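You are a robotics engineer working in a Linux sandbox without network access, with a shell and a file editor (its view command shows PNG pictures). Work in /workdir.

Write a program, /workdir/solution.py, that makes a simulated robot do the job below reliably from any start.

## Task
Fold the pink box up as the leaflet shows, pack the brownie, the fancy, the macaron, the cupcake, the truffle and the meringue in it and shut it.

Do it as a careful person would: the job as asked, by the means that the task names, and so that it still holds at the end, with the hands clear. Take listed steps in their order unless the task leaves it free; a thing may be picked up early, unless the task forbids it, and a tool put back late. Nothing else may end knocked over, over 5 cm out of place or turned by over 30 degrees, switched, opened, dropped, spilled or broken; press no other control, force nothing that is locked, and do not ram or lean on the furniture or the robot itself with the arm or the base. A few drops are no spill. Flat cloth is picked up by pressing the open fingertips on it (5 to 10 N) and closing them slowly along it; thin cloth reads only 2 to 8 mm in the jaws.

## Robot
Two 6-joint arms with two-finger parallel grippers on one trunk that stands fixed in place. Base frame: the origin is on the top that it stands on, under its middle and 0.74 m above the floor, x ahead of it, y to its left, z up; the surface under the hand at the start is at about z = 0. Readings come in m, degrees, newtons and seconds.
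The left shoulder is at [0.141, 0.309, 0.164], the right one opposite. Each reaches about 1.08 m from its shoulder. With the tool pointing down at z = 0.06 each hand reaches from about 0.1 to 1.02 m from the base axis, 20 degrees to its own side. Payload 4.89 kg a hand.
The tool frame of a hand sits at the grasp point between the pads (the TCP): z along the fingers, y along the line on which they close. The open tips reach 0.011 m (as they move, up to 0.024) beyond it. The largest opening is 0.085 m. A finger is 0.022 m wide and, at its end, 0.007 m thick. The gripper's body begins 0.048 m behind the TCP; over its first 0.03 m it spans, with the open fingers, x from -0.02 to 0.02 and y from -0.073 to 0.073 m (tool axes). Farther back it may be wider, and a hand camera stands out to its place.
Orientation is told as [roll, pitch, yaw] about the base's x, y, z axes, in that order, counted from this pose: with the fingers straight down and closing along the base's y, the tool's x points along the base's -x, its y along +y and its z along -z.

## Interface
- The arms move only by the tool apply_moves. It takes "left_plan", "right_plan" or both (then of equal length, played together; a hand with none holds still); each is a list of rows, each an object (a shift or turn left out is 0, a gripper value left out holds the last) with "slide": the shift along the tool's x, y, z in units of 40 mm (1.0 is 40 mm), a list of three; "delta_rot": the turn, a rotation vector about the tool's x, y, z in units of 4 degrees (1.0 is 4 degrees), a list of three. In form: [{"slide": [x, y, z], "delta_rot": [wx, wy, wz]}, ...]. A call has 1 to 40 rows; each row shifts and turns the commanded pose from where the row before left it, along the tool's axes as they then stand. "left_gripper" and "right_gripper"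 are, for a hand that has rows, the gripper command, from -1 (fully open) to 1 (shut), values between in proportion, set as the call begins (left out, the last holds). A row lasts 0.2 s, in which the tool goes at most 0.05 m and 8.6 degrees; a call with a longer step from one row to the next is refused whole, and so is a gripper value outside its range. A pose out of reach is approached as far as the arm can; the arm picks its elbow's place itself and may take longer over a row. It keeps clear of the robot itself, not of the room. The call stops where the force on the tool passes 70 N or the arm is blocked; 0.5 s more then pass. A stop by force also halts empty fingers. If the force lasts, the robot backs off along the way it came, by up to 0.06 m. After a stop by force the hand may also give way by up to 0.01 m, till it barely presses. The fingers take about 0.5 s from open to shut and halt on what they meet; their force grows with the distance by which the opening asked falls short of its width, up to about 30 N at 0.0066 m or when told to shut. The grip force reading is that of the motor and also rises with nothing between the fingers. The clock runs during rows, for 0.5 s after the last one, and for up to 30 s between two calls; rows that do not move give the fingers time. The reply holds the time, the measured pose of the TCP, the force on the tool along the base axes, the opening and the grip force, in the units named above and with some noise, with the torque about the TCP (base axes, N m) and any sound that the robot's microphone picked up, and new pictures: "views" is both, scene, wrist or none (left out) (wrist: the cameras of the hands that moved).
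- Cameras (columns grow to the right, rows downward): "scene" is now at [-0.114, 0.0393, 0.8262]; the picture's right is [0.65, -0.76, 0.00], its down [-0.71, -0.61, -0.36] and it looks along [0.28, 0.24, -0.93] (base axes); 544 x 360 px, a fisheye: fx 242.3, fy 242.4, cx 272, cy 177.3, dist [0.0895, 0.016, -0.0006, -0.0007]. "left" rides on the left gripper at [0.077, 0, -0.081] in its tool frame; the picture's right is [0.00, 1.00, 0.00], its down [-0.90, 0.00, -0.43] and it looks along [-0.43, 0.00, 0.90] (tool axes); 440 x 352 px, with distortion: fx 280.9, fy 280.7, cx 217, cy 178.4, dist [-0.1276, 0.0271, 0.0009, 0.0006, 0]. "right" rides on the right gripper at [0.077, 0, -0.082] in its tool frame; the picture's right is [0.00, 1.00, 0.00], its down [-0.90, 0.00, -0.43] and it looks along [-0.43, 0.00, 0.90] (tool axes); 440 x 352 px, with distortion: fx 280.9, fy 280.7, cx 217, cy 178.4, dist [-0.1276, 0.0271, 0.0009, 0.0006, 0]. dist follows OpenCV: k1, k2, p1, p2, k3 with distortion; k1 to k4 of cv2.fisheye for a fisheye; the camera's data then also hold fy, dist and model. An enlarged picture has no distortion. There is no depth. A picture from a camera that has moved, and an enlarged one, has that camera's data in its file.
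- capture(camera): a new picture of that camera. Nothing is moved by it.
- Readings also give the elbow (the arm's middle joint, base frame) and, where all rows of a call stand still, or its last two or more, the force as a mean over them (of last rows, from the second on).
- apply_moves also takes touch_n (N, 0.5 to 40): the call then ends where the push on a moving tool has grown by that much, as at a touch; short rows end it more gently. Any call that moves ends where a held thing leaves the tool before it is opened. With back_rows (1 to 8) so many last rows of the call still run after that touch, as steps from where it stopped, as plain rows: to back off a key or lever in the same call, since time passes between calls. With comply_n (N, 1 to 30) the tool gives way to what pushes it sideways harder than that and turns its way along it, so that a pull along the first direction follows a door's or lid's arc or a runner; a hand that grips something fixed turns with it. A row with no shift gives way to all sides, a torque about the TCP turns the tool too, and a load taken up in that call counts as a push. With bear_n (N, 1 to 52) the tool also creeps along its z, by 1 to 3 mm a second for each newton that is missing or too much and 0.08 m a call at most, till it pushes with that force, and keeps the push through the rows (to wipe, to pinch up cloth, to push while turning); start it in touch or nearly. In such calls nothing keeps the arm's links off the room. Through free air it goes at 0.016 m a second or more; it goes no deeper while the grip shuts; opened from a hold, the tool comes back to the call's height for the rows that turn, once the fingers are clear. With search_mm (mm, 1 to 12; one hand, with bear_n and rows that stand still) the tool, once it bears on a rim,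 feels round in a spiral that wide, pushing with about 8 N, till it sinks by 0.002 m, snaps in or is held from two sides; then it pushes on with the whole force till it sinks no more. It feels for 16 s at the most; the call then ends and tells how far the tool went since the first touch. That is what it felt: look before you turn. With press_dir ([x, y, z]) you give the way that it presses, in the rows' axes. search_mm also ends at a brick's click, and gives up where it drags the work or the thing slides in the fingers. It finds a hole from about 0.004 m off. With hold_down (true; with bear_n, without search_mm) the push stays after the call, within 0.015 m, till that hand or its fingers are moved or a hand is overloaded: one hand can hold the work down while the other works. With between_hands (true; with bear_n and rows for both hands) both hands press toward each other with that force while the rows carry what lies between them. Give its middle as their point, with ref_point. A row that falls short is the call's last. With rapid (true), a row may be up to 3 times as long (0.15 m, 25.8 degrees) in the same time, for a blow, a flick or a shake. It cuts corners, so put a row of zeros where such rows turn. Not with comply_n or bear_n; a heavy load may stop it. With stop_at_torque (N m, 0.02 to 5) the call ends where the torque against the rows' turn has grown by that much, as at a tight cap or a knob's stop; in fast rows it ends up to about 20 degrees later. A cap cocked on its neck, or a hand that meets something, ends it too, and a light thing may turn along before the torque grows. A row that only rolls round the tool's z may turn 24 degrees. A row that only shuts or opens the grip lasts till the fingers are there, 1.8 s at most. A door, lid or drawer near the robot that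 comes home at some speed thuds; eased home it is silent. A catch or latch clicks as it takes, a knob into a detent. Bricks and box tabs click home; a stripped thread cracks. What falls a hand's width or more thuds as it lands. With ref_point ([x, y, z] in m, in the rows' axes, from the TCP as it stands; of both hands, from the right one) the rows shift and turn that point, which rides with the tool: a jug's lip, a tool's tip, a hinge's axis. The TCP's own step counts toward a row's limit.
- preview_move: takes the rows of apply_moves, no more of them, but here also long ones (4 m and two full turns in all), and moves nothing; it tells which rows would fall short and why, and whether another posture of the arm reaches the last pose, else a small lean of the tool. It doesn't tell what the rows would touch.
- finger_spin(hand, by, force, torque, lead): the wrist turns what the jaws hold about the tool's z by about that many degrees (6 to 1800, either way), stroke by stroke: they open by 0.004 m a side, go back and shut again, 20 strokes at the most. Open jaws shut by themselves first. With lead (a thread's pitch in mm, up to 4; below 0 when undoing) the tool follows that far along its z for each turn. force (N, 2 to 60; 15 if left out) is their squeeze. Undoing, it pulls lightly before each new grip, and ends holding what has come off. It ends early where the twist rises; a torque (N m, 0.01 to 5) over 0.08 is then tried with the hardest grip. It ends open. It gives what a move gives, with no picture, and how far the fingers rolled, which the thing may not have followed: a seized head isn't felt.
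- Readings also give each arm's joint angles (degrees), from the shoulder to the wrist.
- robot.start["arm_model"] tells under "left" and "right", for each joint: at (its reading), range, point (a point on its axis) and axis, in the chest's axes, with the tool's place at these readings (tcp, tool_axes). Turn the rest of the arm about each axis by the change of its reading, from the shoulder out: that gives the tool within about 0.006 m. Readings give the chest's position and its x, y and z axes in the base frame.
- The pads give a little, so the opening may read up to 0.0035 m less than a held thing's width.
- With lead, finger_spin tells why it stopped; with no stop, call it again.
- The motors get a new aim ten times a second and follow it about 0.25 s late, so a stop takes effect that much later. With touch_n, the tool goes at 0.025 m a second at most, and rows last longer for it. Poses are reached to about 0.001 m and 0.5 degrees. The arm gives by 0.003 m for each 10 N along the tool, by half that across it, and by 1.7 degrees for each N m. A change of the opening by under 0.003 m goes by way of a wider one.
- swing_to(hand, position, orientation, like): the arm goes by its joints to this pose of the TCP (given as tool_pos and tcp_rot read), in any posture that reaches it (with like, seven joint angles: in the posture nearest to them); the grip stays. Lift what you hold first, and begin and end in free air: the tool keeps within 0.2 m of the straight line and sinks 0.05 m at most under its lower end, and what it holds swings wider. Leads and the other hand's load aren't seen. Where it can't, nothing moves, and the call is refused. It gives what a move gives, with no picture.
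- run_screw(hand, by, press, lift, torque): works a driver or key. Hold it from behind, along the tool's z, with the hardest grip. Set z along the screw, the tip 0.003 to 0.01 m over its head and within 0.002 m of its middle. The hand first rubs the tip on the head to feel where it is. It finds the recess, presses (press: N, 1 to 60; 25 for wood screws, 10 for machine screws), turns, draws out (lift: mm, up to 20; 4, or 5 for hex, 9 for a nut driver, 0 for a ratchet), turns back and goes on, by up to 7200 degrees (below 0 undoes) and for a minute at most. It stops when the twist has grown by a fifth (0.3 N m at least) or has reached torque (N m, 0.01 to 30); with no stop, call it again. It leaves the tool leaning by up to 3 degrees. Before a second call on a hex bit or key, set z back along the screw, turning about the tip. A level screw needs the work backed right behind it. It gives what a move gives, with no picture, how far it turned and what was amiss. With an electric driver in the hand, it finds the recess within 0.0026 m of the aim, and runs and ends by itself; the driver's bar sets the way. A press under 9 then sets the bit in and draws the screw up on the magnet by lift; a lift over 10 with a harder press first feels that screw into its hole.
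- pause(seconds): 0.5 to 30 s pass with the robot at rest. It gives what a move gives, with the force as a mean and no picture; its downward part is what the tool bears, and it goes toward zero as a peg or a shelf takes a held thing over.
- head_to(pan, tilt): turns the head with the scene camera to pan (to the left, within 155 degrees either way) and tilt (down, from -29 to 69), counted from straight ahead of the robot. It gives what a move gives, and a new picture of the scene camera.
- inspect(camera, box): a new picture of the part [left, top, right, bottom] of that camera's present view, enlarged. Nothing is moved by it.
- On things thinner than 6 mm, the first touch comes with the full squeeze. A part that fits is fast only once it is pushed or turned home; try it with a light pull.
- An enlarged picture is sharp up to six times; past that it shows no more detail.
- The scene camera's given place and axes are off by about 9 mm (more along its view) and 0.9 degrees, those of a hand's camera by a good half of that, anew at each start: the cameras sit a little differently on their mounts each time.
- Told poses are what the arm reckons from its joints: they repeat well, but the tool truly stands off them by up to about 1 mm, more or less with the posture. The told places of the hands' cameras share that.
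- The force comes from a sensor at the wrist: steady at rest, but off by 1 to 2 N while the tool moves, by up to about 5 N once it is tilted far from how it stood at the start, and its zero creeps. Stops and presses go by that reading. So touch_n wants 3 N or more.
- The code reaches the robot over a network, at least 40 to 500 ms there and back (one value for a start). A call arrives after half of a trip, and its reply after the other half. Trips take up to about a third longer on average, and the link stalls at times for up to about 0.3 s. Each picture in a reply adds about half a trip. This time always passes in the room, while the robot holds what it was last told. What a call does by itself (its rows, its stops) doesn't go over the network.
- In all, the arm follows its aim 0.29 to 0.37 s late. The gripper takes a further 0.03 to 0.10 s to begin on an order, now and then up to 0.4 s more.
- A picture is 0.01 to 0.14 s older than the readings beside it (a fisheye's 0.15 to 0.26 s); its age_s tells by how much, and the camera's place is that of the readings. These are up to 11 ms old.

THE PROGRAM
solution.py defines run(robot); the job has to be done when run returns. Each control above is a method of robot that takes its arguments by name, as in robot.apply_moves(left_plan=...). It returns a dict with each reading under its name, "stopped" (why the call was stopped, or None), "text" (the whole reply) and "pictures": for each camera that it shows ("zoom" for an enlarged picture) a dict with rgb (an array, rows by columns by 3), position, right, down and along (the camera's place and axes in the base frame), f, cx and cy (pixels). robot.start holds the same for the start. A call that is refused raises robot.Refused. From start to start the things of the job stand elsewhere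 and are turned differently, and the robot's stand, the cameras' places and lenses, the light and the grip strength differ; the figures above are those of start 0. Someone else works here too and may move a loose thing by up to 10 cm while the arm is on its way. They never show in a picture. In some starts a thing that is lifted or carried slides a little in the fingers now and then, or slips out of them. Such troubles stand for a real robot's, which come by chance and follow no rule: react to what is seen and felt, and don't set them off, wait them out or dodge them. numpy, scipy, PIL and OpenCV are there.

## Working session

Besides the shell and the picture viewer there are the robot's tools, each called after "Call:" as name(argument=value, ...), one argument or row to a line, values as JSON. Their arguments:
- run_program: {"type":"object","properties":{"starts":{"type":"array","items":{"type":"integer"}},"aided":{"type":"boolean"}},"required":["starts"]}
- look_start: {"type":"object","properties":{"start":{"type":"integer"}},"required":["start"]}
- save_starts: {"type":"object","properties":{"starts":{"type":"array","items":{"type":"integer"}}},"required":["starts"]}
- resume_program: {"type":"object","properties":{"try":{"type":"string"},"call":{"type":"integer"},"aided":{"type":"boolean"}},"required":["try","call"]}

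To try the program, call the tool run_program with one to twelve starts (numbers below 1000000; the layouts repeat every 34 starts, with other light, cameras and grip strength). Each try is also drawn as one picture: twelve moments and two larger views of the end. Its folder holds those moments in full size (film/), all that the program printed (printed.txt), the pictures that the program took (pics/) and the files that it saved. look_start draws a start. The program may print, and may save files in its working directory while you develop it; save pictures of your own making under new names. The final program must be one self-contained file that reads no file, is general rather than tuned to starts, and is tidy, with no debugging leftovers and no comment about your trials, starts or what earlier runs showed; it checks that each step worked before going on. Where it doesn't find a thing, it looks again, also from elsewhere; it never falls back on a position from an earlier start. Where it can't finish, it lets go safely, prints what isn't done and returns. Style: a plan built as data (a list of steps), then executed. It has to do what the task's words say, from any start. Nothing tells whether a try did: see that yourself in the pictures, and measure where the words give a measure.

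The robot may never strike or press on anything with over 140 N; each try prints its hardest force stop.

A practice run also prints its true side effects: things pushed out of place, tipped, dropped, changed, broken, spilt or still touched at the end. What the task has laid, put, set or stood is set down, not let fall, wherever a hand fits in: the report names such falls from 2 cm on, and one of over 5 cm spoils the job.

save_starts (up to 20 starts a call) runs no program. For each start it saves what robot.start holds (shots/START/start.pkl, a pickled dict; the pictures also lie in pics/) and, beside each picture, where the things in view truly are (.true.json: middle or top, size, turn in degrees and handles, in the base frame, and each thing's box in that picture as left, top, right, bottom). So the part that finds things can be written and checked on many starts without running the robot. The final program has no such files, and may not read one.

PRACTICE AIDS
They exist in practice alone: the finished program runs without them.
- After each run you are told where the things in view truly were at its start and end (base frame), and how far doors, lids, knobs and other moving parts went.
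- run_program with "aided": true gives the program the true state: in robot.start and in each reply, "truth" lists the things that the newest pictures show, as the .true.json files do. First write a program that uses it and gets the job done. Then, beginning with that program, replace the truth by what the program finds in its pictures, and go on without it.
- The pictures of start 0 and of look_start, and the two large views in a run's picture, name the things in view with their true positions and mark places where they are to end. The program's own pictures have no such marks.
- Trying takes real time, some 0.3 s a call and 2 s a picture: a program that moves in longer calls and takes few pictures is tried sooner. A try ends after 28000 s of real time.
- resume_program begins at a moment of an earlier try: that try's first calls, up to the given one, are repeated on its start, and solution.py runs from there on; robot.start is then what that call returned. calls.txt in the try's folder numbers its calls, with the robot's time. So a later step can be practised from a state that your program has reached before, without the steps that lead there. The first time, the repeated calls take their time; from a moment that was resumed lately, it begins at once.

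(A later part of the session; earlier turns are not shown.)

```bash
cd /workdir && cat src/e_job.py | tail -n +291; cat src/f_plan.py
```

```text
        for width, lean in ((12, 0), (9, 0), (6, 0), (3, 0), (0, 0), (0, 6), (0, 10)):
            self.stroke("left", [(wall_grasp(0, 11, lean=lean), 5)] * 2 + rest(low, 2), width)
            if self.arms.opening("left") < 7.2:
                self.stroke("left", rest(low, 2), 10)
                return self.arms.grip("left") < 0.45
        return False

    def press_tabs(self):
        """Seats the tabs, then presses on the wall's top till both have clicked."""
        above, high = wall_grasp(0, 75), wall_grasp(0, 21)
        for _ in range(4):
            if not self.seat_tabs():
                # Tabs that hang over the floor are drawn down by the grip.
                self.stroke("left", [(high, 5)], 8)
                self.stroke("left", rest(high, 4) + [(wall_grasp(0, 9), 2)], 0)
                continue
            self.stroke("left", [(wall_grasp(0, 66), 20)])
            for z in (51, 49.5, 48):
                if not self.locked():
                    self.stroke("left", [(wall_grasp(0, z), 3)], 0)
            self.stroke("left", [(above, 20)])
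            if self.locked():
                return
            self.stroke("left", rest(above, 2) + [(wall_grasp(0, 11), 16)], ROLL_WIDTHS[0])
        raise Trouble("the tabs did not click home")

    def shut_lid(self, station):
        """Swings the lid over and tucks its flap in, whose spring then keeps it shut."""
        shut, ready = {"left": 0, "right": 0}, at_front(110, 110, 18)
        if self.eyes.angles.get("back wall", 0) < 20:
            self.bring(station)
            swing = lid_stroke()
            self.hover({"left": at_front(70, 100, 22), "right": swing[0][0]}, shut)
            self.stroke("left", [(at_front(70, 64, 22), 20), (at_front(70, 53.5, 22), 5)])
            self.eyes.worked.add("lid")
            self.stroke("right", swing)
            self.stroke("left", [(at_front(70, 64, 22), 6), (ready, 20)])
        else:
            self.hover({"left": frame((0, 25, 0)) @ ready, "right": at_back(90, 150)}, shut)
            self.stroke("right", [(at_back(90, 110), 20)] + over_hinge(90, 41))
            self.stroke("left", [(ready, 12)])
        for hand, stroke, width in tuck_strokes():
            self.stroke(hand, stroke, width)
        self.arms.wait(CREEP_TIME)
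        self.stroke("left", [(at_front(45, 62, 0), 4), (at_front(70, 130), 35)])
        self.stroke("right", [(at_back(20, 46), 7), (at_back(10, 130), 30)])
        self.eyes.angles.update({"back wall": 88, "lid": 92, "lid flap": 86})
        self.check_shut()

    def check_shut(self):
        self.eyes.see_box("lid")
        slope = 180 - self.eyes.angles["back wall"] - self.eyes.angles["lid"]
        if slope > 5:
            raise Trouble(f"the lid stands open by {slope:.0f} degrees")

    # -- the sweets

    def grasp_pose(self, grip, spot, yaw, floor=0):
        axes = hand_axes(yaw, grip.lean, yaw)
        depth = (15 - GRASP_HEIGHT - tip_extent(axes, UP)) / cos(grip.lean)
        return tip_pose(np.array([spot[0], spot[1], floor + 15]) + axes[:, 2] * depth, axes, grip.width)

    def room_to_reach(self, poses, width):
        both = self.arms.room_alone("left", np.concatenate([poses, raised(poses, 70)]), width)
        return both.reshape(2, -1).min(0)

    def way_to(self, poses):
        return np.abs(arm_joints("left", poses) - arm_joints("left", self.arms.aim["left"])).max(1)

    def best_grip(self, name):
        if name not in self.eyes.sweets:
            self.search(name)
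        sweet, (*spot, yaw) = SWEETS[name], self.eyes.sweets[name]
        others = np.array([[(*p[:2], 0), (*p[:2], 12)] for n, p in self.eyes.sweets.items() if n != name])
        grips = [Grip(yaw + a, lean, sweet.length if a % 180 else sweet.width)
                 for a in range(0, 360, 90 if sweet.cornered else 15)
                 for lean in (0, 12, -12, 20, -20, 30, -30, 40, -40, 50)]
        poses = np.array([self.grasp_pose(g, spot, g.yaw) for g in grips])
        hand = arm_shape("left", arm_joints("left", poses), 60)[1][:, 8:]
        beside = np.minimum(capsule_gaps(hand, RADII[8:], others.reshape(-1, 2, 3), 28).min((1, 2), initial=99),
                            capsule_gaps(hand, RADII[8:], self.arms.edges, 0).min((1, 2)))
        room = np.minimum(self.room_to_reach(poses, 60), 25 + 2 * beside)
        cost = [abs(g.lean) / 4 + (g.width - sweet.width) / 3 + 5 * (abs(g.lean) > 20)
                + 30 * sum(abs(cos(g.yaw - soft)) for soft in self.gave_way[name]) for g in grips]
        return grips[np.argmax(np.minimum(room, 32 + 8 * self.attempt) - cost - self.way_to(poses) / 90)]

    def squeeze(self, widths):
        """Uses up widths till the left hand grips. It shuts to each in a short stroke, which lands softly."""
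        while widths:
            width = widths.pop(0)
            for slack in (3.2, 0):
                self.arms.set_jaws("left", width + slack)
            if self.arms.grip("left") > (FIRM if widths else LIGHT):
                return True
        return False

    def approach(self, name):
        """Brings the open fingers down round a sweet, and starts over if it is moved meanwhile."""
        arms, sweet = self.arms, SWEETS[name]
        for _ in range(5):
            grip = self.best_grip(name)
            spot = first = self.eyes.sweets[name]
            above = raised(self.grasp_pose(grip, spot, grip.yaw), 70)
            arms.travel({**PARKED, "left": above}, {"left": grip.width + 18})
            for slack, height, pace in ((25, sweet.height + 4, 14), (9, 0, 2), (9, None, None)):
                found = self.eyes.see_sweet(name)
                if found is None or max(norm(found[:2] - spot[:2]), abs(twist_between(sweet, found, spot))) > slack:
                    break
                if height is None:
                    return Load(name, grip, arms.aim["left"], np.linalg.inv(arms.aim["left"]) @ on_table(*spot))
                spot = found
                pose = raised(self.grasp_pose(grip, spot, grip.yaw + twist_between(sweet, spot, first)), height)
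                across = raised(pose, arms.aim["left"][2, 3] - pose[2, 3])
                arms.move({"left": [(across, 14), (pose, pace), (pose, pace)]}, **({} if height else {"touch_n": 3.5}))
            self.lift_off("left", max(95 - arms.aim["left"][2, 3], 1))
        raise Trouble(f"the {name} does not stay where it was seen")

    def pick(self, name):
        """Takes a sweet up with a light grip. One that gives way is taken by its other sides next time."""
        arms, sweet = self.arms, SWEETS[name]
        _, grip, pose, in_hand = load = self.approach(name)
        deeper = 0.6 * max(len(self.gave_way[name]) - 1, 0)
        widths = list(grip.width - sweet.squeezes - deeper * np.linspace(0, 1, len(sweet.squeezes)))
        arms.set_jaws("left", grip.width + 8)
        while self.squeeze(widths):
            arms.move({"left": [(raised(pose, 15), 6)]})
            if arms.grip("left") > EMPTY and self.eyes.holds(name, in_hand):
                self.held = load
                del self.eyes.sweets[name]
                arms.move({"left": [(raised(pose, 58), 20)]})
                return grip
            arms.move({"left": [(raised(pose, 5), 5)]})
            arms.move({"left": rest(raised(pose, 5), 2) + [(pose, 5)]}, {"left": grip.width + 8})
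        self.gave_way[name].append(grip.yaw)
        arms.set_jaws("left", grip.width + 8)
        raise Trouble(f"the grip on the {name} does not get firm")

    def still_held(self):
        return self.held and (self.eyes.holds(self.held.name, self.held.in_hand) or self.arms.grip("left") > EMPTY)

    def put(self, pose):
        """Sets the held sweet down and lets go of it."""
        arms, (name, grip, _, in_hand) = self.arms, self.held
        if not self.still_held():
            raise Trouble(f"the {name} has slipped out of the fingers")
        arms.move({"left": [(raised(pose, 50), 25), (raised(pose, self.eyes.slip + 10), 20),
                            (raised(pose, max(self.eyes.slip - 2, 0)), 5)]})
        self.held = None
        for slack in (5, 9, 13):
            arms.set_jaws("left", grip.width + slack)
            if arms.grip("left") < EMPTY:
                break
        arms.move({"left": [(raised(pose, 30), 15), (raised(pose, 75), 25)]})
        spot = self.eyes.sweets[name] = np.append((pose @ in_hand)[:2, 3], 0)
        found = self.eyes.see_sweet(name)
        if found is None or norm(found[:2] - spot[:2]) > 22:
            raise Trouble(f"the {name} is not where it was set down")

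    def set_aside(self, name, zone):
        """Moves a sweet to the nearest free spot outside the zone where the hand can stand upright."""
        grip = self.pick(name)
        spots = np.array([(x, y) for x in range(120, 420, 20) for y in range(40, 320, 20)])
        others = np.array([p[:2] for p in self.eyes.sweets.values()]).reshape(-1, 2)
        poses = np.array([self.grasp_pose(grip, spot, grip.yaw, 0.5) for spot in spots])
        upright = np.array([tip_pose((*spot, GRASP_HEIGHT), hand_axes(-45)) for spot in spots])
        room = np.minimum.reduce([norm(spots[:, None] - others).min(1, initial=999) - 60,
                                  norm(spots[:, None] - zone).min(1) - 50,
                                  self.room_to_reach(poses, 60), self.room_to_reach(upright, 60)])
        pose = poses[(np.minimum(room, 40) - norm(spots - self.held.taken_at[:2, 3]) / 50).argmax()]
        self.arms.travel({"left": raised(pose, 58)})
        self.put(pose)

    def ground(self, stops):
        """Points of the table that the box passes over on its way through these places."""
        edges = self.swept(stops)
        return np.linspace(edges[:, 0, :2], edges[:, 1, :2], 6).reshape(-1, 2)

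    def make_room(self, stations):
        """Clears the ground that the box and the fingers round it will cover."""
        zone = self.ground([self.eyes.place, *stations])
        for name in SWEETS:
            if name in self.eyes.sweets and norm(zone - self.eyes.sweets[name][:2]).min() < 58:
                self.set_aside(name, zone)

    def search(self, name):
        """Looks for a sweet from above the table, then from closer by with a hand's camera."""
        self.arms.travel(ASIDE)
        self.eyes.find_sweets(self.eyes.view("scene", SWEET_GROUND))
        for spot in ((330, 400), (330, 200), (330, 40), (150, 120), (170, -100)):
            if name not in self.eyes.sweets:
                self.arms.travel({"left": frame((*spot, 330), hand_axes(-60))})
                self.eyes.find_sweets(self.eyes.view("left"))
        if name not in self.eyes.sweets:
            raise Trouble(f"the {name} is nowhere to be seen")

    def pack(self, name, station, column, row):
        self.bring(station)
        if abs(self.best_grip(name).lean) > 20:
            self.set_aside(name, self.ground([self.eyes.place] * 2))
        grip = self.pick(name)
        spot = (column * (68 - grip.width / 2), row)
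        poses = np.array([self.grasp_pose(grip, spot, yaw + 90 * column, CARD + 0.5) for yaw in (0, 180)])
        outward = dot(poses[:, :2, 2], np.sign(spot)) < -0.3
        room = self.room_to_reach(self.box() @ poses, grip.width)
        pose = poses[(np.minimum(room, 32) - 15 * outward - self.way_to(self.box() @ poses) / 90).argmax()]
        self.hover({"left": raised(pose, 75)}, None)
        self.put(self.box() @ pose)

    # -- when something has gone wrong

    def let_go(self):
        """Sets down what is held, opens the fingers and lifts the hands clear."""
        arms = self.arms
        if self.still_held():
            self.lift_off("left", max(100 - arms.aim["left"][2, 3], 1))
            arms.travel({"left": raised(self.held.taken_at, 58)})
            self.put(self.held.taken_at)
        self.held = None
        for hand in sorted(HANDS, key=lambda h: -arms.aim[h][2, 3]):
            if arms.aim[hand][2, 3] < 95:
                gap = arms.opening(hand)
                arms.set_jaws(hand, 60 if 0.7 < gap < 25 else gap + 4)
                self.lift_off(hand, 105 - arms.aim[hand][2, 3])

    def recover(self):
        self.let_go()
        self.arms.travel(ASIDE)
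        if self.arms.wall is not None:
            self.eyes.see_surroundings()
            self.eyes.find_box()

    def withdraw(self):
        self.arms.travel(PARKED)
        self.check_shut()


# ---------------------------------------------------------------- the plan

Step = namedtuple("Step", "goal skill settings")
ATTEMPTS = 5


def spots(xs, ys):
    return [(x, y) for x in xs for y in ys]


def build_plan():
    """Stations are places (x, y, yaw) of the box, between the robot's feet, where a fold has room."""
    first, second, third = (80, -195, 0), (97, -184, 7), (55, -195, 18)
    fourth, fifth, packing = (52, -185, -64), (108, -182, -35), (135, -190, -90)

    def panel(name, station, hand, style, along, bend, least, xs, ys):
        return Step(f"fold the {name}", Job.fold_panel, dict(name=name, station=station, hand=hand, spots=spots(xs, ys),
                                                             style=style, along=along, bend=bend, least=least))

    def ear(name, station, hand, yaw, xs, ys):
        return Step(f"fold the {name}", Job.fold_ear, dict(name=name, station=station, hand=hand, spots=spots(xs, ys),
                                                           yaw=yaw))

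    def sweet(name, column, row):
        return Step(f"pack the {name}", Job.pack, dict(name=name, station=packing, column=column, row=row))

    return [
        Step("find the things", Job.survey, {}),
        Step("measure the blank", Job.calibrate, {}),
        Step("make room for folding", Job.make_room, dict(stations=[first, second, third, fourth, fifth])),
        panel("left side", first, "left", fold_strokes, 0, 168, 84, (-70, -50), (0,)),
        panel("right side", second, "right", fold_strokes, 20, 168, 84, (60, 40), (10,)),
        ear("right front ear", third, "right", 90, (30, 70), (-105, -140)),
        ear("left back ear", third, "left", 270, (-80, -55), (105, 125)),
        ear("left front ear", fourth, "left", 270, (0, 35), (-105, -45)),
        ear("right back ear", fourth, "right", 90, (-70, 0), (160,)),
        Step("raise and lock the front wall", Job.fold_front, dict(station=fifth, spots=spots((-20, 0, 20), (-55,)))),
        panel("left lid wing", (108, -197, -116), "right", hook_strokes, -26, 160, 85, (-20, 0, 20), (-160,)),
        panel("right lid wing", (106, -150, -62), "right", hook_strokes, -26, 161, 85, (20, 60), (-160, -190)),
        panel("lid flap", (146, -198, -98), "right", hook_strokes, 0, 103, 38, (0, 20, 40), (-165, -185)),
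        sweet("brownie", -1, -38),
        sweet("fancy", 1, -38),
        sweet("macaron", -1, 32),
        sweet("cupcake", 1, 32),
        sweet("truffle", 0, -45),
        sweet("meringue", 0, 22),
        Step("shut the lid", Job.shut_lid, dict(station=(106, -195, -90))),
        Step("take the hands away", Job.withdraw, {}),
    ]


def carry_out(job, step):
    """Tries a step, with a fresh look after each failure. Tells whether it has worked."""
    for job.attempt in range(ATTEMPTS):
        try:
            if job.attempt:
                job.recover()
            step.skill(job, **step.settings)
            return True
        except (Trouble, job.arms.robot.Refused) as trouble:
            print(f"Could not {step.goal}: {trouble}.")
    return False


def run(robot):
    job, plan = Job(robot), build_plan()
    while plan and carry_out(job, plan[0]):
        plan.pop(0)
    if not plan:
        return print("The box is folded, packed and shut.")
    try:
        job.let_go()
    except (Trouble, robot.Refused) as trouble:
        print(f"Could not lift the hands clear: {trouble}.")
    print("Not done:", "; ".join(step.goal for step in plan))
```

```bash
cd /workdir && head -300 src/d_eyes.py
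```

```text
# ---------------------------------------------------------------- pictures


class Picture:
    """An undistorted picture, with its camera's pose and the robot's capsules at that moment."""

    def __init__(self, camera, shot, capsules, radii):
        self.camera = camera
        self.lens = np.array([[shot["f"], 0, shot["cx"]], [0, shot.get("fy") or shot["f"], shot["cy"]], [0, 0, 1]])
        self.rgb = np.float32(shot["rgb"])
        if np.any(shot.get("dist")):
            self.rgb = cv2.undistort(self.rgb, self.lens, np.array(shot["dist"]))
        axes = np.transpose([shot["right"], shot["down"], shot["along"]])
        self.pose = self.told = frame(np.multiply(shot["position"], 1000), axes)
        own = segment_gaps(capsules, self.pose[:3, 3] + np.outer((0, 1), UP)) < radii + 4
        self.capsules, self.radii = capsules[~own], radii[~own]

    def mount(self, error):
        """Corrects the camera's pose: a shift and a turn on its mount, and a shift of what carries it."""
        shift, twist = error[:6].reshape(2, 3) @ (np.eye(3) if self.camera == "scene" else self.told[:3, :3].T)
        self.pose = frame(self.told[:3, 3] + shift + error[6:], turn(twist, 1) @ self.told[:3, :3])
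        return self

    def local(self, points):
        return (points - self.pose[:3, 3]) @ self.pose[:3, :3]

    def pixels(self, points):
        seen = self.local(points) @ self.lens.T
        return seen[..., :2] / np.maximum(seen[..., 2:], 1)

    def rays(self, pixels):
        """The ways from the camera through pixels, scaled to a depth of 1."""
        return np.insert(pixels, 2, 1, -1) @ (self.pose[:3, :3] @ np.linalg.inv(self.lens)).T

    def points(self, pixels, height=0):
        rays = self.rays(pixels)
        return self.pose[:3, 3] + rays * (self.pose[2, 3] - height) / np.maximum(-rays[..., 2:], 0.05)

    def shows(self, points):
        """Whether points lie in the picture, and not behind the robot."""
        pixels = self.pixels(points)
        shown = (pixels > 4).all(-1) & (pixels < np.array(self.rgb.shape[1::-1]) - 5).all(-1)
        lines = np.stack(np.broadcast_arrays(self.pose[:3, 3], points[shown]), 1)
        shown[shown] = (segment_gaps(lines[:, None], self.capsules) > self.radii).all(1)
        return shown

    def grid(self, step):
        rows, columns = self.rgb.shape[:2]
        return np.stack(np.meshgrid(np.arange(0, columns, step), np.arange(0, rows, step)), -1) + (step - 1) / 2

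    def unhidden(self, height):
        """For each pixel, how far it sees past the robot down to this height: from 0 to 1."""
        return cv2.resize(np.float32(self.shows(self.points(self.grid(8), height))), self.rgb.shape[1::-1])

    def depths(self, pixels, outlines):
        """At what depth each pixel meets the nearest of these flat, convex outlines."""
        corners, rays = outlines - self.pose[:3, 3], self.rays(pixels)
        fans = np.cross(corners, np.roll(corners, -1, 1))
        normals = fans.sum(1)
        heights = dot(normals, corners[:, 0])
        inside = ((fans * np.sign(heights)[:, None, None]) @ rays.T >= 0).all(1)
        return np.where(inside, heights[:, None] / (normals @ rays.T + 1e-9), np.inf).min(0)


def read(image, pixels):
    """The values of an image at an (n, m, 2) array of pixels; 0 outside it."""
    return cv2.remap(image, np.float32(pixels), None, cv2.INTER_LINEAR)


def pinkness(rgb):
    """About 0 on the table and on the robot, and over PINK on the card, also where glare makes it pale."""
    return np.log(rgb + 12) @ np.float32([1, -2, 1]) * np.clip(rgb[..., 1] / 90 - 0.3, 1, 2)


# ---------------------------------------------------------------- finding the box

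PINK = 0.24
MOUNT_ERROR = {"scene": np.repeat([7, 0.6, 1], 3), **dict.fromkeys(HANDS, np.repeat([3.5, 0.35, 0.6], 3))}
Match = namedtuple("Match", "picture chosen faces pixels normals scale support")


def on_card(point, panels=PANELS.values()):
    return any(cv2.pointPolygonTest(np.float32(p.outline), tuple(map(float, point)), False) >= 0 for p in panels)


def rim_samples():
    """Along all outlines: the panel's number, a point, the way out of the panel, and whether it is a cut edge."""
    samples = []
    for number, panel in enumerate(PANELS.values()):
        corners = np.array(panel.outline, float)
        for a, b in zip(corners, np.roll(corners, -1, 0)):
            out = np.array([b[1] - a[1], a[0] - b[0]]) / norm(b - a)
            count = int(norm(b - a) / (6 if "ear" in list(PANELS)[number] else 11))
            for point in a + np.outer((np.arange(count) + 0.5) / max(count, 1), b - a):
                samples.append((number, (*point, 0, 1), (*out, 0, 0), not on_card(point + out)))
    return [np.array(column) for column in zip(*samples)]


def face_samples():
    samples = [(number, (x, y, 0, 1)) for number, panel in enumerate(PANELS.values())
               for x in range(-138, 139, 23) for y in range(-320, 186, 22) if on_card((x, y), [panel])]
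    return [np.array(column) for column in zip(*samples)]


RIM_PANEL, RIM_POINT, RIM_OUT, RIM_CUT = rim_samples()
FACE_PANEL, FACE_POINT = face_samples()
CORNERS = np.array([[(*p.outline[min(i, len(p.outline) - 1)], 0, 1) for i in range(7)] for p in PANELS.values()])


def box_poses(place, angles):
    return (on_table(*place) @ np.array(list(panel_poses(angles).values())))[:, :3]


def each(poses, vectors):
    return np.einsum("nij,n...j->n...i", poses, vectors)


def match_rim(picture, poses, reach):
    """Looks across each edge of the model that should show, up to reach mm off, for where the pink ends."""
    frames = poses[RIM_PANEL]
    middles, outs = each(frames, RIM_POINT), each(frames, RIM_OUT)
    sight = picture.pose[:3, 3] - middles
    # The pink ends on the card's near face at a cut, but goes on round a crease.
    face = np.sign(dot(sight, frames[:, :, 2])) * np.where(RIM_CUT, 1, -np.sign(dot(sight, outs)))
    faces = RIM_POINT + CARD / 2 * (np.outer(face, (0, 0, 1, 0)) + RIM_OUT * ~RIM_CUT[:, None] / 2)
    points = each(frames, faces)
    pixels, depth = picture.pixels(points), np.maximum(picture.local(points)[:, 2], 1)
    normals = (picture.pixels(points + np.cross(frames[:, :, 2], outs)) - pixels)[:, ::-1] * (1, -1)
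    normals *= (np.sign(dot(normals, picture.pixels(points + outs) - pixels)) / (norm(normals) + 1e-9))[:, None]
    scale = picture.lens[0, 0] / depth
    inner, at, *outer = (picture.depths(pixels + normals * (side * (1 + scale))[:, None], each(poses, CORNERS))
                         for side in (-1, 0, 1, 3))
    bare = np.isinf(outer).all(0)
    cut_shows = RIM_CUT & (CARD * scale * dot(outs, sight) / norm(sight) > 0.7) & (middles[:, 2] > 5) & (reach < 8)
    in_front = (at > depth - np.where(RIM_CUT, 0.5, 3)) & (inner > depth - 25) & np.isfinite(inner)
    chosen = (depth > 50) & in_front & (bare | cut_shows)
    chosen[chosen] = picture.shows(points[chosen])
    faces, pixels, normals, scale = faces[chosen], pixels[chosen], normals[chosen], scale[chosen]
    if not chosen.any():
        return Match(picture, chosen, faces, pixels, normals, scale, scale)
    step = np.maximum(reach * scale / 12, 0.5)[:, None]
    offsets = np.arange(-15, 16) * step
    colours = read(picture.rgb, pixels[:, None] + normals[:, None] * offsets[..., None])
    colours = cv2.blur(colours, (3, 1))
    pink, tint = pinkness(colours), colours @ (1, -2, 1)
    before, after = np.maximum(pink[:, :-6], pink[:, 1:-5]), np.minimum(pink[:, 5:-1], pink[:, 6:])
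    evidence = np.clip((1 - after / np.maximum(before, PINK) - 0.12) / 0.25, 0, 1) * (before > PINK)
    slope = np.where(bare[chosen, None], tint[:, 1:-3] - tint[:, 3:-1], pink[:, 1:-3] - pink[:, 3:-1])
    left, peak, right = slope[:, :-2], slope[:, 1:-1], slope[:, 2:]
    found = offsets[:, 3:-3] + step * np.clip((right - left) / (4 * peak - 2 * left - 2 * right + 1e-6), -0.5, 0.5)
    merit = evidence * (peak >= np.maximum(left, right)) * np.exp(-2 * (found / (reach * scale[:, None])) ** 2)
    best = found[np.arange(len(found)), merit.argmax(1)]
    return Match(picture, chosen, faces, pixels + normals * best[:, None], normals, scale, merit.max(1))


def misfit(matches, poses):
    """How far, in mm, the model's edges lie off those that were found."""
    def off(m):
        pixels = m.picture.pixels(each(poses[RIM_PANEL[m.chosen]], m.faces))
        return dot(pixels - m.pixels, m.normals) / m.scale * (m.support > 0.15)

    return np.concatenate([off(m) for m in matches])


def edges_seen(pictures, place, angles, reach=4):
    """The length of edge, in cm, that shows where the model has it, and the length that should.

    Edges of the model that fall on one another in a picture count once.
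    """
    poses, seen, due = box_poses(place, angles), 0, 1
    for picture in pictures:
        m = match_rim(picture, poses, reach)
        apart = (m.pixels[:, None] - m.pixels) / m.scale[:, None]
        crowd = np.clip(1 - norm(apart) / 10, 0, 1) * np.clip(2 - np.abs(dot(apart, m.normals)) / 1.5, 0, 1)
        seen, due = seen + (m.support / crowd.sum(0)).sum(), due + (1 / crowd.sum(0)).sum()
    return seen, due


def share_seen(pictures, place, angles):
    return np.divide(*edges_seen(pictures, place, angles))


def agreement(pictures, place, angles):
    return np.dot(edges_seen(pictures, place, angles), (1, -0.4))


def fit_rim(pictures, model, values, spreads, reaches):
    """Tunes the values that model(values) turns into the panels' poses, till the edges fit the pictures."""
    start = values
    for reach in reaches:
        poses = model(values)
        matches = [match_rim(picture, poses, reach) for picture in pictures]

        def errors(values):
            off = misfit(matches, model(values))
            return np.append(off / (1 + (5 * off / reach) ** 2) ** 0.35, (values - start) / spreads)

        values = least_squares(errors, values, x_scale=spreads, ftol=1e-3, max_nfev=8).x
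    return values


def fit_box(pictures, place, angles, free=(), reaches=(12, 6, 3)):
    """The place, and the angles with those of the free creases tuned, that fit the pictures best."""
    def tuned(values):
        return values[:3], {**angles, **dict(zip(free, values[3:]))}

    values = np.array([*place, *(angles[name] for name in free)], float)
    spreads = np.array([15, 15, 5] + [5] * len(free), float)
    return tuned(fit_rim(pictures, lambda v: box_poses(*tuned(v)), values, spreads, reaches))


def search_box(picture, angles, yaws):
    """The place near the robot where the box would cover most pink and least else."""
    pink = pinkness(cv2.GaussianBlur(picture.rgb, (0, 0), 1.5)) > PINK
    value = cv2.GaussianBlur(np.float32(np.where(pink, 1, -picture.unhidden(0))), (0, 0), 4)
    shifts = np.array([(x, y, 0) for x in range(-110, 300, 12) for y in range(-380, -20, 12)])
    scores = np.array([read(value, picture.pixels(each(box_poses((0, 0, yaw), angles)[FACE_PANEL], FACE_POINT)
                                                  + shifts[:, None])).sum(1) for yaw in yaws])
    row, column = np.unravel_index(scores.argmax(), scores.shape)
    return np.array([*shifts[column, :2], yaws[row]], float)


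def likely_shapes(name):
    """The crease angles that a panel, with what hangs on it, may have once it has been worked on."""
    if name.endswith("side"):
        with_ears = [{name: a, name[:-4] + "front ear": ears, name[:-4] + "back ear": ears}
                     for a in range(0, 103, 3) for ears in ((0, -20, -41) if a > 55 else (0,))]
        return with_ears + [{name: a} for a in range(75, 103, 3)]
    if name == "front wall":
        return [{name: a, "wall top": top, "inner wall": inner} for a in range(0, 91, 2)
                for top, inner in ((0, 0), (1, 11), (45, 45))]
    if name == "lid":
        ajar = [(wall, lid) for wall in (20, 30, 40, 45, 50, 55, 65, 75, 84) for lid in range(0, 70, 4)]
        return ([{"back wall": wall, "lid": lid, "lid flap": 50} for wall, lid in [(0, 0)] + ajar]
                + [{"back wall": 88, "lid": lid, "lid flap": 87} for lid in range(93, 77, -2)])
    return [{name: a} for a in range(-84 if name.endswith("ear") else 0, 112, 3)]


# ---------------------------------------------------------------- finding the other things

# Logarithms of red over green, of blue over green and of brightness, each less that of the table.
TONES = {
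    "table": (0, 0, 0), "shadow": (0, -0.01, -0.7), "black": (-0.06, 0.06, -1.3), "white": (-0.1, 0.08, 0.35),
    "grey": (-0.14, 0.13, -0.2), "blue": (-0.28, 0.22, -0.3), "pink": (0.18, 0.2, 0), "green": (-0.26, -0.16, 0),
    "mint": (-0.24, -0.05, 0.25), "yellow": (-0.04, -0.26, 0.1), "cream": (-0.1, -0.15, 0.42),
    "orange": (0.12, -0.3, -0.1), "chocolate": (0.23, -0.09, -0.8),
}
# The tones that mark a thing out, those of its trimming and of glare, the radius of its corners,
# and its profile as pairs of a height and a share of its full width.
Look = namedtuple("Look", "tones trimming corner profile")
LOOKS = {
    "brownie": Look(["chocolate"], ["white", "grey"], 2, [(0, 1), (21.5, 0.99)]),
    "fancy": Look(["yellow", "cream"], ["pink", "orange", "white"], 7, [(13, 1.04), (23, 0.93)]),
    "macaron": Look(["green", "mint"], ["white"], 20.5, [(0, 0.8), (7, 1.04), (20.5, 1), (23, 0.8)]),
    "cupcake": Look(["orange", "blue"], ["pink", "white"], 20, [(0, 0.71), (18.5, 1), (28, 0.74), (37, 0.2)]),
    "truffle": Look(["chocolate"], ["orange"], 15.5, [(0, 0.72), (13, 1.04), (22.5, 0.82), (26, 0.4)]),
    "meringue": Look(["white", "grey"], [], 20, [(3, 0.98), (13, 0.88), (31, 0.12)]),
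    "plug": Look(["white", "grey"], ["black"], 34, [(0, 1), (4, 1), (27, 0.1)]),
}
SIZES = {"plug": (68, 68), **{name: sweet[:2] for name, sweet in SWEETS.items()}}
RINGS = np.array([0.35, 0.6, 0.8, 0.9, 0.96, 1.04, 1.1, 1.2, 1.35])
RECOGNISED = 0.48


def body_points(name):
    around = np.array([(cos(a), sin(a)) for a in np.arange(7.5, 360, 15)])
    corner = LOOKS[name].corner
    ring = np.sign(around) * (np.divide(SIZES[name], 2) - corner) + corner * around
    return np.array([(*point * share, z) for z, share in LOOKS[name].profile for point in ring])


def tone(rgb):
    return np.log(rgb + 12) @ np.float32([[1, 0, 1 / 3], [-1, -1, 1 / 3], [0, 1, 1 / 3]])


def table_tone(pictures):
    tones = []
    for picture in pictures:
        points, colours = picture.points(picture.grid(8)), read(picture.rgb, picture.grid(8))
        near = (np.abs(points[..., :2] - (160, 0)) < (220, 500)).all(-1)
        tones.append(tone(colours[near & picture.shows(points) & (pinkness(colours) < PINK)]))
    return np.median(np.concatenate(tones), 0)


class Sighting:
    """Looks for one thing in one picture."""

    def __init__(self, name, picture, table):
        self.name, self.picture, self.body = name, picture, body_points(name)
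        tones = tone(cv2.GaussianBlur(picture.rgb, (0, 0), 0.8)) - table
        odds = {key: np.exp(-norm((tones - value) * np.float32([60, 60, 7]))) for key, value in TONES.items()}
        total = sum(odds.values())
        own, trimming = (sum(odds[key] for key in keys) / total for keys in LOOKS[name][:2])
        self.layers = np.float32(tones * (2, 2, 1)), np.float32(own), np.float32(own + trimming)

    def merit(self, pose):
        """Near 1 where the thing's tones fill its outline and end sharply there."""
        hull = cv2.convexHull(np.float32(self.picture.pixels(carry(pose, self.body))))[:, 0]
        hull = np.append(hull, hull[:1], 0)
        run = np.append(0, np.cumsum(norm(np.diff(hull, axis=0))))
```

```bash
cd /workdir && tail -n +301 src/d_eyes.py; cat src/c_paths.py
```

```text
        rim = np.transpose([np.interp(np.arange(96) / 96 * run[-1], run, part) for part in hull.T])
        rings = rim.mean(0) + (rim - rim.mean(0)) * RINGS[:, None, None]
        tones, own, fitting = (read(layer, rings) for layer in self.layers)
        filled = fitting[:5].mean() * min(own[:5].mean() / 0.12, 1) - own[5:].mean()
        sharp = np.tanh(norm(tones[[3, 4]] - tones[[6, 5]]) / 0.4).mean()
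        return filled * (0.55 + 0.7 * sharp)

    def settle(self, place):
        """The best place close to this one, and its merit."""
        cornered = 2 * LOOKS[self.name].corner < SIZES[self.name][1]
        shifts, yaws = ((-6, 0, 6), range(0, 180, 20)) if cornered else (range(-12, 13, 4), [0])
        fits = []
        for again in range(3):
            starts = [np.array([place[0] + x, place[1] + y, yaw + 7 * again])
                      for x in shifts for y in shifts for yaw in yaws]
            start = max(starts, key=lambda start: self.merit(on_table(*start)))
            simplex = start + np.array([(-2, -2, 0), (3, 0, 0), (0, 3, 0), (0, 0, 8)])
            best = minimize(lambda place: -self.merit(on_table(*place * (1, 1, cornered))), start, method="Nelder-Mead",
                            options={"initial_simplex": simplex, "xatol": 0.2, "fatol": 1e-3, "maxfev": 120})
            place = best.x * (1, 1, cornered)
            fits.append((place, -best.fun))
            if not 0.2 < -best.fun < 0.8:
                break
        return max(fits, key=lambda fit: fit[1])

    def search(self, middle, span, free):
        """The best place within span of middle for which free(points) holds, and its merit."""
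        ground = np.stack(np.meshgrid(*(np.arange(m - span, m + span, 2) for m in middle[:2]), [15]), -1)[:, :, 0]
        plan = np.uint8(read(self.layers[1], self.picture.pixels(ground)) > 0.5)
        plan = cv2.morphologyEx(plan, cv2.MORPH_CLOSE, np.ones((3, 3)))
        for outline in cv2.findContours(plan, cv2.RETR_LIST, cv2.CHAIN_APPROX_SIMPLE)[0]:
            if np.ptp(outline, 0).max() < 40:
                cv2.fillConvexPoly(plan, cv2.convexHull(outline), 1)
        near, far = (cv2.GaussianBlur(np.float32(plan), (0, 0), SIZES[self.name][1] / n) for n in (7, 3.5))
        blobs = near - far
        peaks = (blobs == cv2.dilate(blobs, np.ones((11, 11)))) & (blobs > 0.06)
        peaks[peaks] = free(ground[peaks])
        spots = ground[peaks][np.argsort(-blobs[peaks])[:6]]
        return max(map(self.settle, spots), key=lambda fit: fit[1], default=(None, 0))


def fit_border(pictures, paleness, pale, dark, middle, spans):
    """The place where each of a model's pale points most surely shows paler than its dark neighbour."""
    images = [cv2.GaussianBlur(9 + tone(p.rgb) @ np.float32(paleness), (0, 0), 1) for p in pictures]
    spans, steps = np.array(spans, float), np.array([9.0, 12.0, 2.5])
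    for _ in range(4):
        axes = [np.arange(-span, span + step / 2, step) for span, step in zip(spans, steps)]
        places = middle + np.stack(np.meshgrid(*axes), -1).reshape(-1, 3)
        turns = Rotation.from_rotvec(np.outer(places[:, 2], UP), degrees=True).as_matrix()
        sides = [np.einsum("nij,mj->nmi", turns, side) + places[:, None] * (1, 1, 0) for side in (pale, dark)]
        merits = 0
        for picture, image in zip(pictures, images):
            a, b = (read(image, picture.pixels(side)) for side in sides)
            merits = merits + (np.tanh((a - b) / 0.3) * (np.minimum(a, b) > 2)).mean(1)
        middle, spans, steps = places[merits.argmax()], steps * 1.5, steps / 2
        pale, dark = (5 * pale + dark) / 6, (pale + 5 * dark) / 6
    return middle, merits.max()


def find_leaflet(picture):
    half, slope = LEAFLET_SIZE[1] / 2, np.array([sin(LEAFLET_SLOPE), 0, cos(LEAFLET_SLOPE)])
    border = [((0, y, 0), slope) for y in np.linspace(15 - half, half - 15, 16)]
    border += [(slope * up + (0, side * half, 0), (0, -side, 0)) for up in range(15, 130, 15) for side in (1, -1)]
    points, inward = np.moveaxis(border, 1, 0)
    return fit_border([picture], (-1, 1, 1), points + 10 * inward, points - 10 * inward, (350, -170, 0), (130, 300, 20))


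def find_wall(pictures, leaflet):
    """The table's far edge, from where it shows to either side of the leaflet."""
    points = np.array([(0, y, 0) for y in range(-760, 480, 20) if abs(y - 1.25 * leaflet[1]) > 310])
    return fit_border(pictures, (-2, 2, 0), points + (14, 0, 0), points - (14, 0, 0), (650, 0, 0), (150, 0, 2.5))


# ---------------------------------------------------------------- what the robot knows of the table

BOX_GROUND = (-250, -500), (330, 60)
SWEET_GROUND = (-100, -130), (620, 540)
LEAFLET_GROUND = (200, -620), (760, 200)


class Eyes:
    """Takes pictures and keeps track of the box, its creases and the sweets."""

    def __init__(self, robot, arms):
        self.robot, self.arms = robot, arms
        self.mounts = {camera: np.zeros(9) for camera in MOUNT_ERROR}
        self.tables = {}  # the table's tone in each camera
        self.fisheye = None
        self.place = None  # x, y and yaw of the box
        self.angles = {}
        self.worked = set()  # panels that a hand has been at
        self.fixed = set()  # creases that are locked
        self.sweets = {}  # x, y and yaw of each
        self.slip = 0  # how far the held sweet has slid down in the fingers

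    def view(self, camera, ground=BOX_GROUND):
        """A picture from a hand, or an enlarged one of a part of the table from the head."""
        if camera == "scene":
            lens = self.fisheye
            corners = np.array([(x, y, 0) for x, _ in ground for _, y in ground]) / 1000 - lens["position"]
            corners = corners @ np.transpose([lens["right"], lens["down"], lens["along"]])
            bent = cv2.fisheye.distortPoints((corners[:, :2] / corners[:, 2:])[None], np.eye(3), np.array(lens["dist"]))
            last = np.subtract(lens["rgb"].shape[1::-1], 1)
            pixels = np.clip(bent[0] * lens["f"] + (lens["cx"], lens["cy"]), 0, last)
            part = [int(p) for p in (*pixels.min(0), *pixels.max(0))]
            shot = self.robot.inspect(camera=camera, box=part)["pictures"]["zoom"]
        else:
            self.arms.wait(0.5)
            shot = self.robot.capture(camera=camera)["pictures"][camera]
        return Picture(camera, shot, *self.arms.body()).mount(self.mounts[camera])

    def box_views(self):
        return [self.view("scene")] + [self.view(hand) for hand in HANDS if self.arms.aim[hand][2, 3] < 250]

    def survey(self, pan):
        """Finds the flat blank and all round it with the head's camera."""
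        self.fisheye = self.robot.head_to(pan=pan, tilt=68)["pictures"]["scene"]
        picture = self.view("scene")
        self.place = search_box(picture, {}, np.arange(-180, 180, 4))
        self.accept([picture], *self.locate([picture]))
        self.see_surroundings()

    def see_surroundings(self):
        pictures = [self.view("scene", ground) for ground in (SWEET_GROUND, LEAFLET_GROUND)]
        self.tables["scene"] = table_tone(pictures[:1])
        leaflet, clearly = find_leaflet(pictures[1])
        wall, plainly = find_wall(pictures, leaflet)
        if clearly < 0.4 or plainly < 0.15:
            raise Trouble("the leaflet and the wall behind it are not to be seen")
        self.arms.leaflet, self.arms.wall = leaflet - (3, 0, 0), wall + (6, 0, 0)
        self.find_sweets(pictures[0])

    def calibrate(self, views):
        """Finds how the cameras sit from pictures of the flat blank."""
        def model(values):
            self.mounts = dict(zip(MOUNT_ERROR, values[3:].reshape(3, 9)))
            for picture in pictures:
                picture.mount(self.mounts[picture.camera])
            return box_poses(values[:3], {})

        pictures, earlier = views + [self.view("scene")], self.mounts
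        values = fit_rim(pictures, model, np.append(self.place, np.zeros(27)),
                         np.concatenate([(50, 50, 10), *MOUNT_ERROR.values()]), (50, 35, 20, 10, 5, 3, 3))
        model(values)
        if min(share_seen([picture], values[:3], {}) for picture in pictures) < 0.4:
            self.mounts = earlier
            raise Trouble("the pictures of the blank do not agree")
        self.tables["left"] = table_tone([view for view in views if view.camera == "left"])
        self.accept(pictures, values[:3], {})
        self.see_surroundings()

    def loose(self, angles):
        return [name for name, angle in angles.items() if abs(angle) > 5 and name not in self.fixed]

    def locate(self, pictures):
        """Fits the box where it is expected and, if it does not show well there, wherever it may have got to."""
        def fitted(place):
            place = fit_box(pictures[:1], place, self.angles, reaches=(24, 12))[0]
            return fit_box(pictures, place, self.angles, self.loose(self.angles), (9, 5, 3))

        fits = [fitted(self.place)]
        if share_seen(pictures, *fits[0]) < 0.7:
            fits.append(fitted(search_box(pictures[0], self.angles, self.place[2] + np.arange(-60, 61, 4))))
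        return max(fits, key=lambda fit: agreement(pictures, *fit))

    def accept(self, pictures, place, angles):
        seen, due = edges_seen(pictures, place, angles, 7)
        self.quality = seen / due, due
        if seen < max(0.4 * due, 12):
            raise Trouble("the box does not show as it should")
        self.place = place
        self.arms.edges = box_edges(place, self.angles)

    def see_box(self, *names):
        """Measures where the box is, and how the named panels stand."""
        pictures = self.box_views()
        place, angles = self.locate(pictures)
        for name in names:
            shapes, rivals = [{**self.angles, **shape} for shape in likely_shapes(name)], []
            for shape in sorted(shapes, key=lambda shape: -agreement(pictures, place, shape)):
                if len(rivals) < 4 and all(abs(shape[name] - rival[name]) > 6 for rival in rivals):
                    rivals.append(shape)
            place, angles = max((fit_box(pictures, place, rival, self.loose(rival), (7, 5, 3)) for rival in rivals),
                                key=lambda fit: agreement(pictures, *fit))
            self.angles = angles
        self.accept(pictures, place, angles)

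    def find_box(self):
        """Measures the box anew, with each panel that has been worked on and is not locked."""
        worked = {*self.worked, *self.loose(self.angles)} - self.fixed - {"wall top", "inner wall", "back wall"}
        self.see_box(*(["lid"] if "lid" in worked else [name for name in PANELS if name in worked]))

    def fix(self, angles):
        self.angles.update(angles)
        self.fixed.update(angles)

    def clear_ground(self, picture, points):
        """Whether points of the table are in plain view: not behind the robot, the leaflet or the wall."""
        sight = np.linspace(points, picture.pose[:3, 3], 40)
        return picture.shows(points) & (self.arms.to_furniture(sight).min(0) > 0) & (points[:, 0] > -190)

    def find_sweets(self, picture):
        """Notes each thing that the picture shows. What the head does not show counts as lost."""
        middle, free = picture.points(picture.lens[:2, 2]), partial(self.clear_ground, picture)
        found = {name: Sighting(name, picture, self.tables[picture.camera]).search(middle, 520, free) for name in LOOKS}
        if picture.camera == "scene":
            self.sweets = {}
        for name, (place, merit) in found.items():
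            if merit > RECOGNISED and not any(m > merit and norm((p - place)[:2]) < 20 for p, m in found.values()):
                self.sweets[name] = place

    def see_sweet(self, name):
        """Where the left hand's camera shows a sweet, near where it was last; None if it does not."""
        sighting, expected = Sighting(name, self.view("left"), self.tables["left"]), self.sweets.pop(name)
        place, merit = sighting.settle(expected)
        stayed = place, merit + 0.2 * (norm(place[:2] - expected[:2]) < 8)
        moved = sighting.search(expected, 160, lambda points: self.arms.to_furniture(points) > 0)
        place, merit = max(stayed, moved, key=lambda fit: fit[1])
        self.quality = merit, 0
        if merit > RECOGNISED:
            self.sweets[name] = place
        return self.sweets.get(name)

    def holds(self, name, in_hand):
        """Whether a sweet shows in the left hand's fingers, off the table."""
        sighting, pose = Sighting(name, self.view("left"), self.tables["left"]), self.arms.pose("left")
        merit, slip = max((sighting.merit(raised(pose @ frame((x, y, 0)) @ in_hand, -slip)), slip)
                          for slip in range(-2, 20, 2) for x in (-2, 0, 2) for y in range(-6, 7, 2))
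        self.quality = merit, slip
        shows = merit > 0.33
        self.slip = slip if shows else 0
        return shows and slip < (pose @ in_hand)[2, 3] - 7


# ---------------------------------------------------------------- fingertip paths, in the box frame

CREEP_TIME = 4.5  # a crease that is kept bent this long springs back less
SPRING_BACK = 66


def crease_plane(name, along, axes):
    """A panel's length, and the pose that has the fingertip's near face s beyond its crease, z up."""
    panel = PANELS[name]
    out = np.array([*panel.outward, 0.0])
    length = (np.subtract(panel.outline, panel.crease) @ panel.outward).max()
    origin = np.array([*panel.crease, 0]) + np.abs(np.cross(UP, out)) * along
    origin = origin + out * tip_extent(axes, out) + UP * tip_extent(axes, UP)
    return length, lambda s, z: tip_pose(origin + out * s + UP * z, axes)


def lift_strokes(name, along, axes):
    """Rubs a flat panel's edge up off the table, then goes under it again and takes it to 55 degrees."""
    length, at = crease_plane(name, along, axes)
    r = length - 6
    first = [(at(length + 5, z), pace) for z, pace in ((75, FAST), (12, 32), (3, 4.5), (-1.2, 1.1), (-1.2, 1))]
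    first += [(at(r, -1.2), 1), (at(r, -1.2), SLOW)]
    first += [(at(r * cos(a), r * sin(a)), SLOW) for a in range(5, 46, 5)]
    first += [(at(length + 6, 30), SLOW), (at(length + 6, 9), SLOW), (at(length + 6, 1.5), 4)]
    second = [(at(r, 1.5), 4.5)] + [(at(r * cos(a), r * sin(a) - min(a / 3, 6)), SLOW) for a in range(10, 56, 9)]
    return [first, second]


def fold_strokes(name, along, bend):
    """Lifts a flat panel and bends it over so far that it springs back to about upright."""
    axes = hand_axes(0)
    length, at = crease_plane(name, along, axes)
    first, second = lift_strokes(name, along, axes)
    for a, r in np.linspace((72, 0.68 * length), (bend, 0.85 * length), 8):
        second.append((at(r * cos(a) + CARD / 2 * sin(a), r * sin(a) + CARD / 2 * (1 - cos(a))), SLOW))
    return [first, second, [(at(-25, 0.8 * length), 16), (at(-5, length + 25), 24)]]


def ear_grasp(name, yaw, angle):
    """The pose that pinches an ear from above, with the ear turned in by an angle."""
    panel = PANELS[name]
    side, end = np.sign(panel.crease[0]), panel.outward[1]
    angles = {panel.parent: 90}
    upright = panel_poses(angles)[name]
    pinch = tip_pose(carry(upright, (side * 139, end * 125, 0)), hand_axes(yaw))
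    return panel_poses({**angles, name: angle})[name] @ np.linalg.inv(upright) @ pinch


def ear_strokes(name, yaw, start, bend):
    """Goes down astride an ear, twists it in about its crease, and eases it back."""
    def twist(a, b):
        return [(ear_grasp(name, yaw, angle), 20) for angle in np.linspace(a, b, int(abs(b - a) / 8.3) + 2)]

    over, back = twist(start, bend), twist(bend, bend - SPRING_BACK)
    return [[(raised(over[0][0], 40), FAST), over[0]], over, back, [back[-1]] * 2 + [(raised(back[-1][0], 50), 25)]]


def front_strokes():
    """Lifts the inner wall's edge, then stands it and the front wall up as one."""
    def at(s, z, lean):
        return hook_pose("front wall", 0, s, z, lean, 180)

    first, second = lift_strokes("inner wall", 0, hand_axes(270))
    arc = [(at(100 * cos(a), 100 * sin(a) - min(a / 6, 12), np.interp(a, (60, 108), (0, 20))), SLOW)
           for a in range(6, 109, 6)]
    return [first, second[:1] + arc, [(at(10, 100, 12), 20), (at(50, 125, 4), FAST)]]


ROLL_WIDTHS = 32, 20


def roll_strokes(crest):
    """One open finger rolls the inner wall over, close to its creases; the other backs the front wall."""
    def at(s, z, lean, width=ROLL_WIDTHS[0]):
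        to_middle = width / 2 * np.array([0, -cos(lean), sin(lean)])
        return tip_pose((0, PANELS["front wall"].crease[1] + s, z) + to_middle, hand_axes(0, lean, 90), width)

    over = [(at(s, min(z, crest), 28), 14) for s, z in ((85, 45), (50, 66), (25, 76), (8, 72), (4, 60))]
    down = [(at(s, min(z, crest), lean, ROLL_WIDTHS[1]), 5) for s, z, lean in
            ((4, 55, 28), (4, 49, 28), (2, 44, 28), (1, 41, 20), (1, 35, 10), (1, 27, 0), (1, 12, 0))]
    return [[(at(125, 110, 28), FAST), (at(130, 32, 28), 32)] + over, down]


def wall_grasp(along, z, yaw=0, lean=0):
    """Shut fingertips at the rolled front wall."""
    return tip_pose((along, 77, z), hand_axes(yaw, lean, 90))


def hook_pose(name, along, s, z, lean, yaw=0, width=0):
    """The fingertips' leading corner s beyond a crease and z up, the wrist leaning outward."""
    panel = PANELS[name]
    out = np.array([*panel.outward, 0.0])
    toward = atan2(out[1], out[0])
    corner = np.array([*panel.crease, 0]) + np.abs(np.cross(UP, out)) * along + out * s + UP * z
    middle = corner + FINGERTIPS[0] * (out * cos(lean) - UP * sin(lean))
    return tip_pose(middle, hand_axes(toward + yaw, lean, toward), width)


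def hook_strokes(name, along, bend):
    """Goes under a panel that stands out over the table's edge and bends it over."""
    def at(s, z, lean=16):
        return hook_pose(name, along, s, z, lean)

    over = [(at(34 * cos(a) + CARD / 2 * sin(a), 34 * sin(a) + CARD / 2 * (1 - cos(a)),
                np.interp(a, (40, 130), (16, 0))), SLOW) for a in np.linspace(0, bend, 12)]
    return [[(at(54, 75), FAST), (at(54, 12), 32), (at(54, -24), 6)], [(at(37, -24), 6)] + over,
            [(at(44 * cos(bend - 35), 44 * sin(bend - 35), 0), 16), (at(75 * cos(bend - 66), 75, 0), 24)]]


def at_back(s, z, width=0):
    return hook_pose("back wall", 0, s, z, 22, 0, width)


def at_front(y, z, lean=12):
    return hook_pose("front wall", -20, y - PANELS["front wall"].crease[1], z, lean, 180)


def over_hinge(first, last):
    """Pushes the lid down from one slope to another."""
    return [(at_back(-96 * cos(slope), 53.6 + 96 * sin(slope)), 12)
            for slope in np.linspace(first, last, int(abs(first - last) / 7) + 2)]


def lid_stroke():
    """Swings the lid up from below, and over till its wings are between the sides."""
    return ([(at_back(246, 75), FAST), (at_back(246, -25), 25), (at_back(193, -25), 12)]
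            + [(at_back(r * cos(a), r * sin(a)), 28) for a, r in np.linspace((0, 190), (90, 150), 10)]
            + over_hinge(83, 41))


def tuck_strokes():
    """Hand, stroke and opening: the right hand backs the box, the left one steers the flap in."""
    wide = 70
    return [
        ("right", over_hinge(41, 21), 0),
        ("left", [(at_front(76, 108, 18), 12)], 0),
        ("right", over_hinge(21, 34) + [(at_back(20, 85), 25)], 0),
        ("right", [(at_back(20, 85, wide), 12)] * 2 + [(at_back(20, 42, wide), 22), (at_back(0, 42, wide), 5)], wide),
        ("left", [(at_front(y, z), 5) for y, z in ((83, 99), (74, 90), (64, 82), (64, 82), (65, 70), (66, 58.5))], 0),
        ("left", [(at_front(84, 62), 7), (at_front(84, 102), 25), (at_front(45, 102), 25),
                  (at_front(45, 80, 4), 12), (at_front(45, 52.5, 0), 5)], 0),
    ]
```

Call:
save_starts(
  starts=[24,25,28],
)

```text
shots/24: start.pkl, pics/000_scene.true.json, pics/000_right.true.json, pics/000_left.true.json
shots/25: start.pkl, pics/000_scene.true.json, pics/000_right.true.json, pics/000_left.true.json
shots/28: start.pkl, pics/000_scene.true.json, pics/000_right.true.json, pics/000_left.true.json
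```

```bash
cd /workdir && ls shots; cat load.py | head -40; cat dev.py | head -60; ls runs/084_start24 runs/084_start24/pics | tail -30
```

```text
0
1
10
11
12
13
14
15
16
17
18
19
2
21
22
23
24
25
28
3
4
5
6
7
8
9
import sys,glob,time,pickle,itertools; sys.path.insert(0,'/workdir')
for _f in sorted(glob.glob('/workdir/src/*.py'))+['/workdir/dev.py']: exec(compile(open(_f).read(),_f,'exec'))
# ---- dev helpers (truth printing)
np.set_printoptions(precision=1,suppress=True,linewidth=200)
class Spy:
    def __init__(s,robot,quiet=False):
        s.r=robot; s.start=robot.start; s.Refused=robot.Refused; s.T={}; s.seen=[]; s.quiet=quiet; s.last={}
        if 'left_tool_pos' not in s.start: s.start=robot.pause(seconds=.5)
        s.note(s.start)
    def note(s,r):
        if r.get('truth'): s.seen=[t['name'] for t in r['truth']]
        for t in r.get('truth') or []: s.T[t['name']]=t
        return r
    def place(s):
        x=s.T['pink box']; return np.array([x['centre'][0]*1000,x['centre'][1]*1000,x['yaw']%360-180])
    def angles(s): return {k[9:]:t['now'] for k,t in s.T.items() if 'now' in t and k.startswith('pink box')}
    def moved(s,k):
        v=s.T[k]['now']
        if abs(v-s.last.get(k,0))>0.9: s.last[k]=v; return True
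    def state(s):
        if 'pink box' not in s.T: return ''
        ab=lambda k:''.join(w[0] for w in k[9:].split())
        return ('' if 'pink box' in s.seen else '?')+f"B{s.place()} t{s.T['pink box']['tilt']} "+' '.join(f"{ab(k)}={s.T[k]['now']:.0f}" for k in s.seen if 'now' in s.T[k] and s.moved(k))
    def show(s,r,k):
        if s.quiet and (not r['stopped'] or 'left the tool' in r['stopped'] and len(k['left_plan'] if 'left_plan' in k else '12345')<5) and ('heard' not in r['text'] or 'heard: click, click' in r['text']): return
        ex=[l for l in r['text'].split('\n') if not l.startswith(('left_','right_','chest','head','time_s','right joints','left joints','pictures'))]
        if ex: print('  !!',[e[:70] for e in ex])
        o=''.join(f" {h[0].upper()}{len(k[h+'_plan']) if h+'_plan' in k else ''} o{r[h+'_opening']*1000:.1f} g{r[h+'_grasp_force']:.1f} F{[round(f) for f in r[h+'_wrist_force']]}" for h in ('left','right') if h+'_plan' in k)
        print(' '.join((f"{r['time_s']:.0f}"+o.replace(', ',',')+' '+s.state()).split()))
    def apply_moves(s,**k):
        r=s.note(s.r.apply_moves(**k)); s.show(r,k); return r
    def pause(s,**k):
        r=s.note(s.r.pause(**k)); s.show(r,k); return r
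    def preview_move(s,**k):
        r=s.r.preview_move(**k)
        if 'short' in r['text']: print('  preview:',re.sub(r'row (\d+, )+','',r['text'])[:110].replace('\n',' '))
        return r
    def __getattr__(s,n):
        f=getattr(s.r,n); return lambda **k:s.note(f(**k))
764_zoom.json
764_zoom.png
768_left.json
768_left.png
772_left.json
772_left.png
776_left.json
776_left.png
780_left.json
780_left.png
784_left.json
784_left.png
787_zoom.json
787_zoom.png
788_zoom.json
788_zoom.png
789_zoom.json
789_zoom.png
792_zoom.json
792_zoom.png
796_left.json
796_left.png
800_left.json
800_left.png
804_left.json
804_left.png
809_left.json
809_left.png
813_left.json
813_left.png
```

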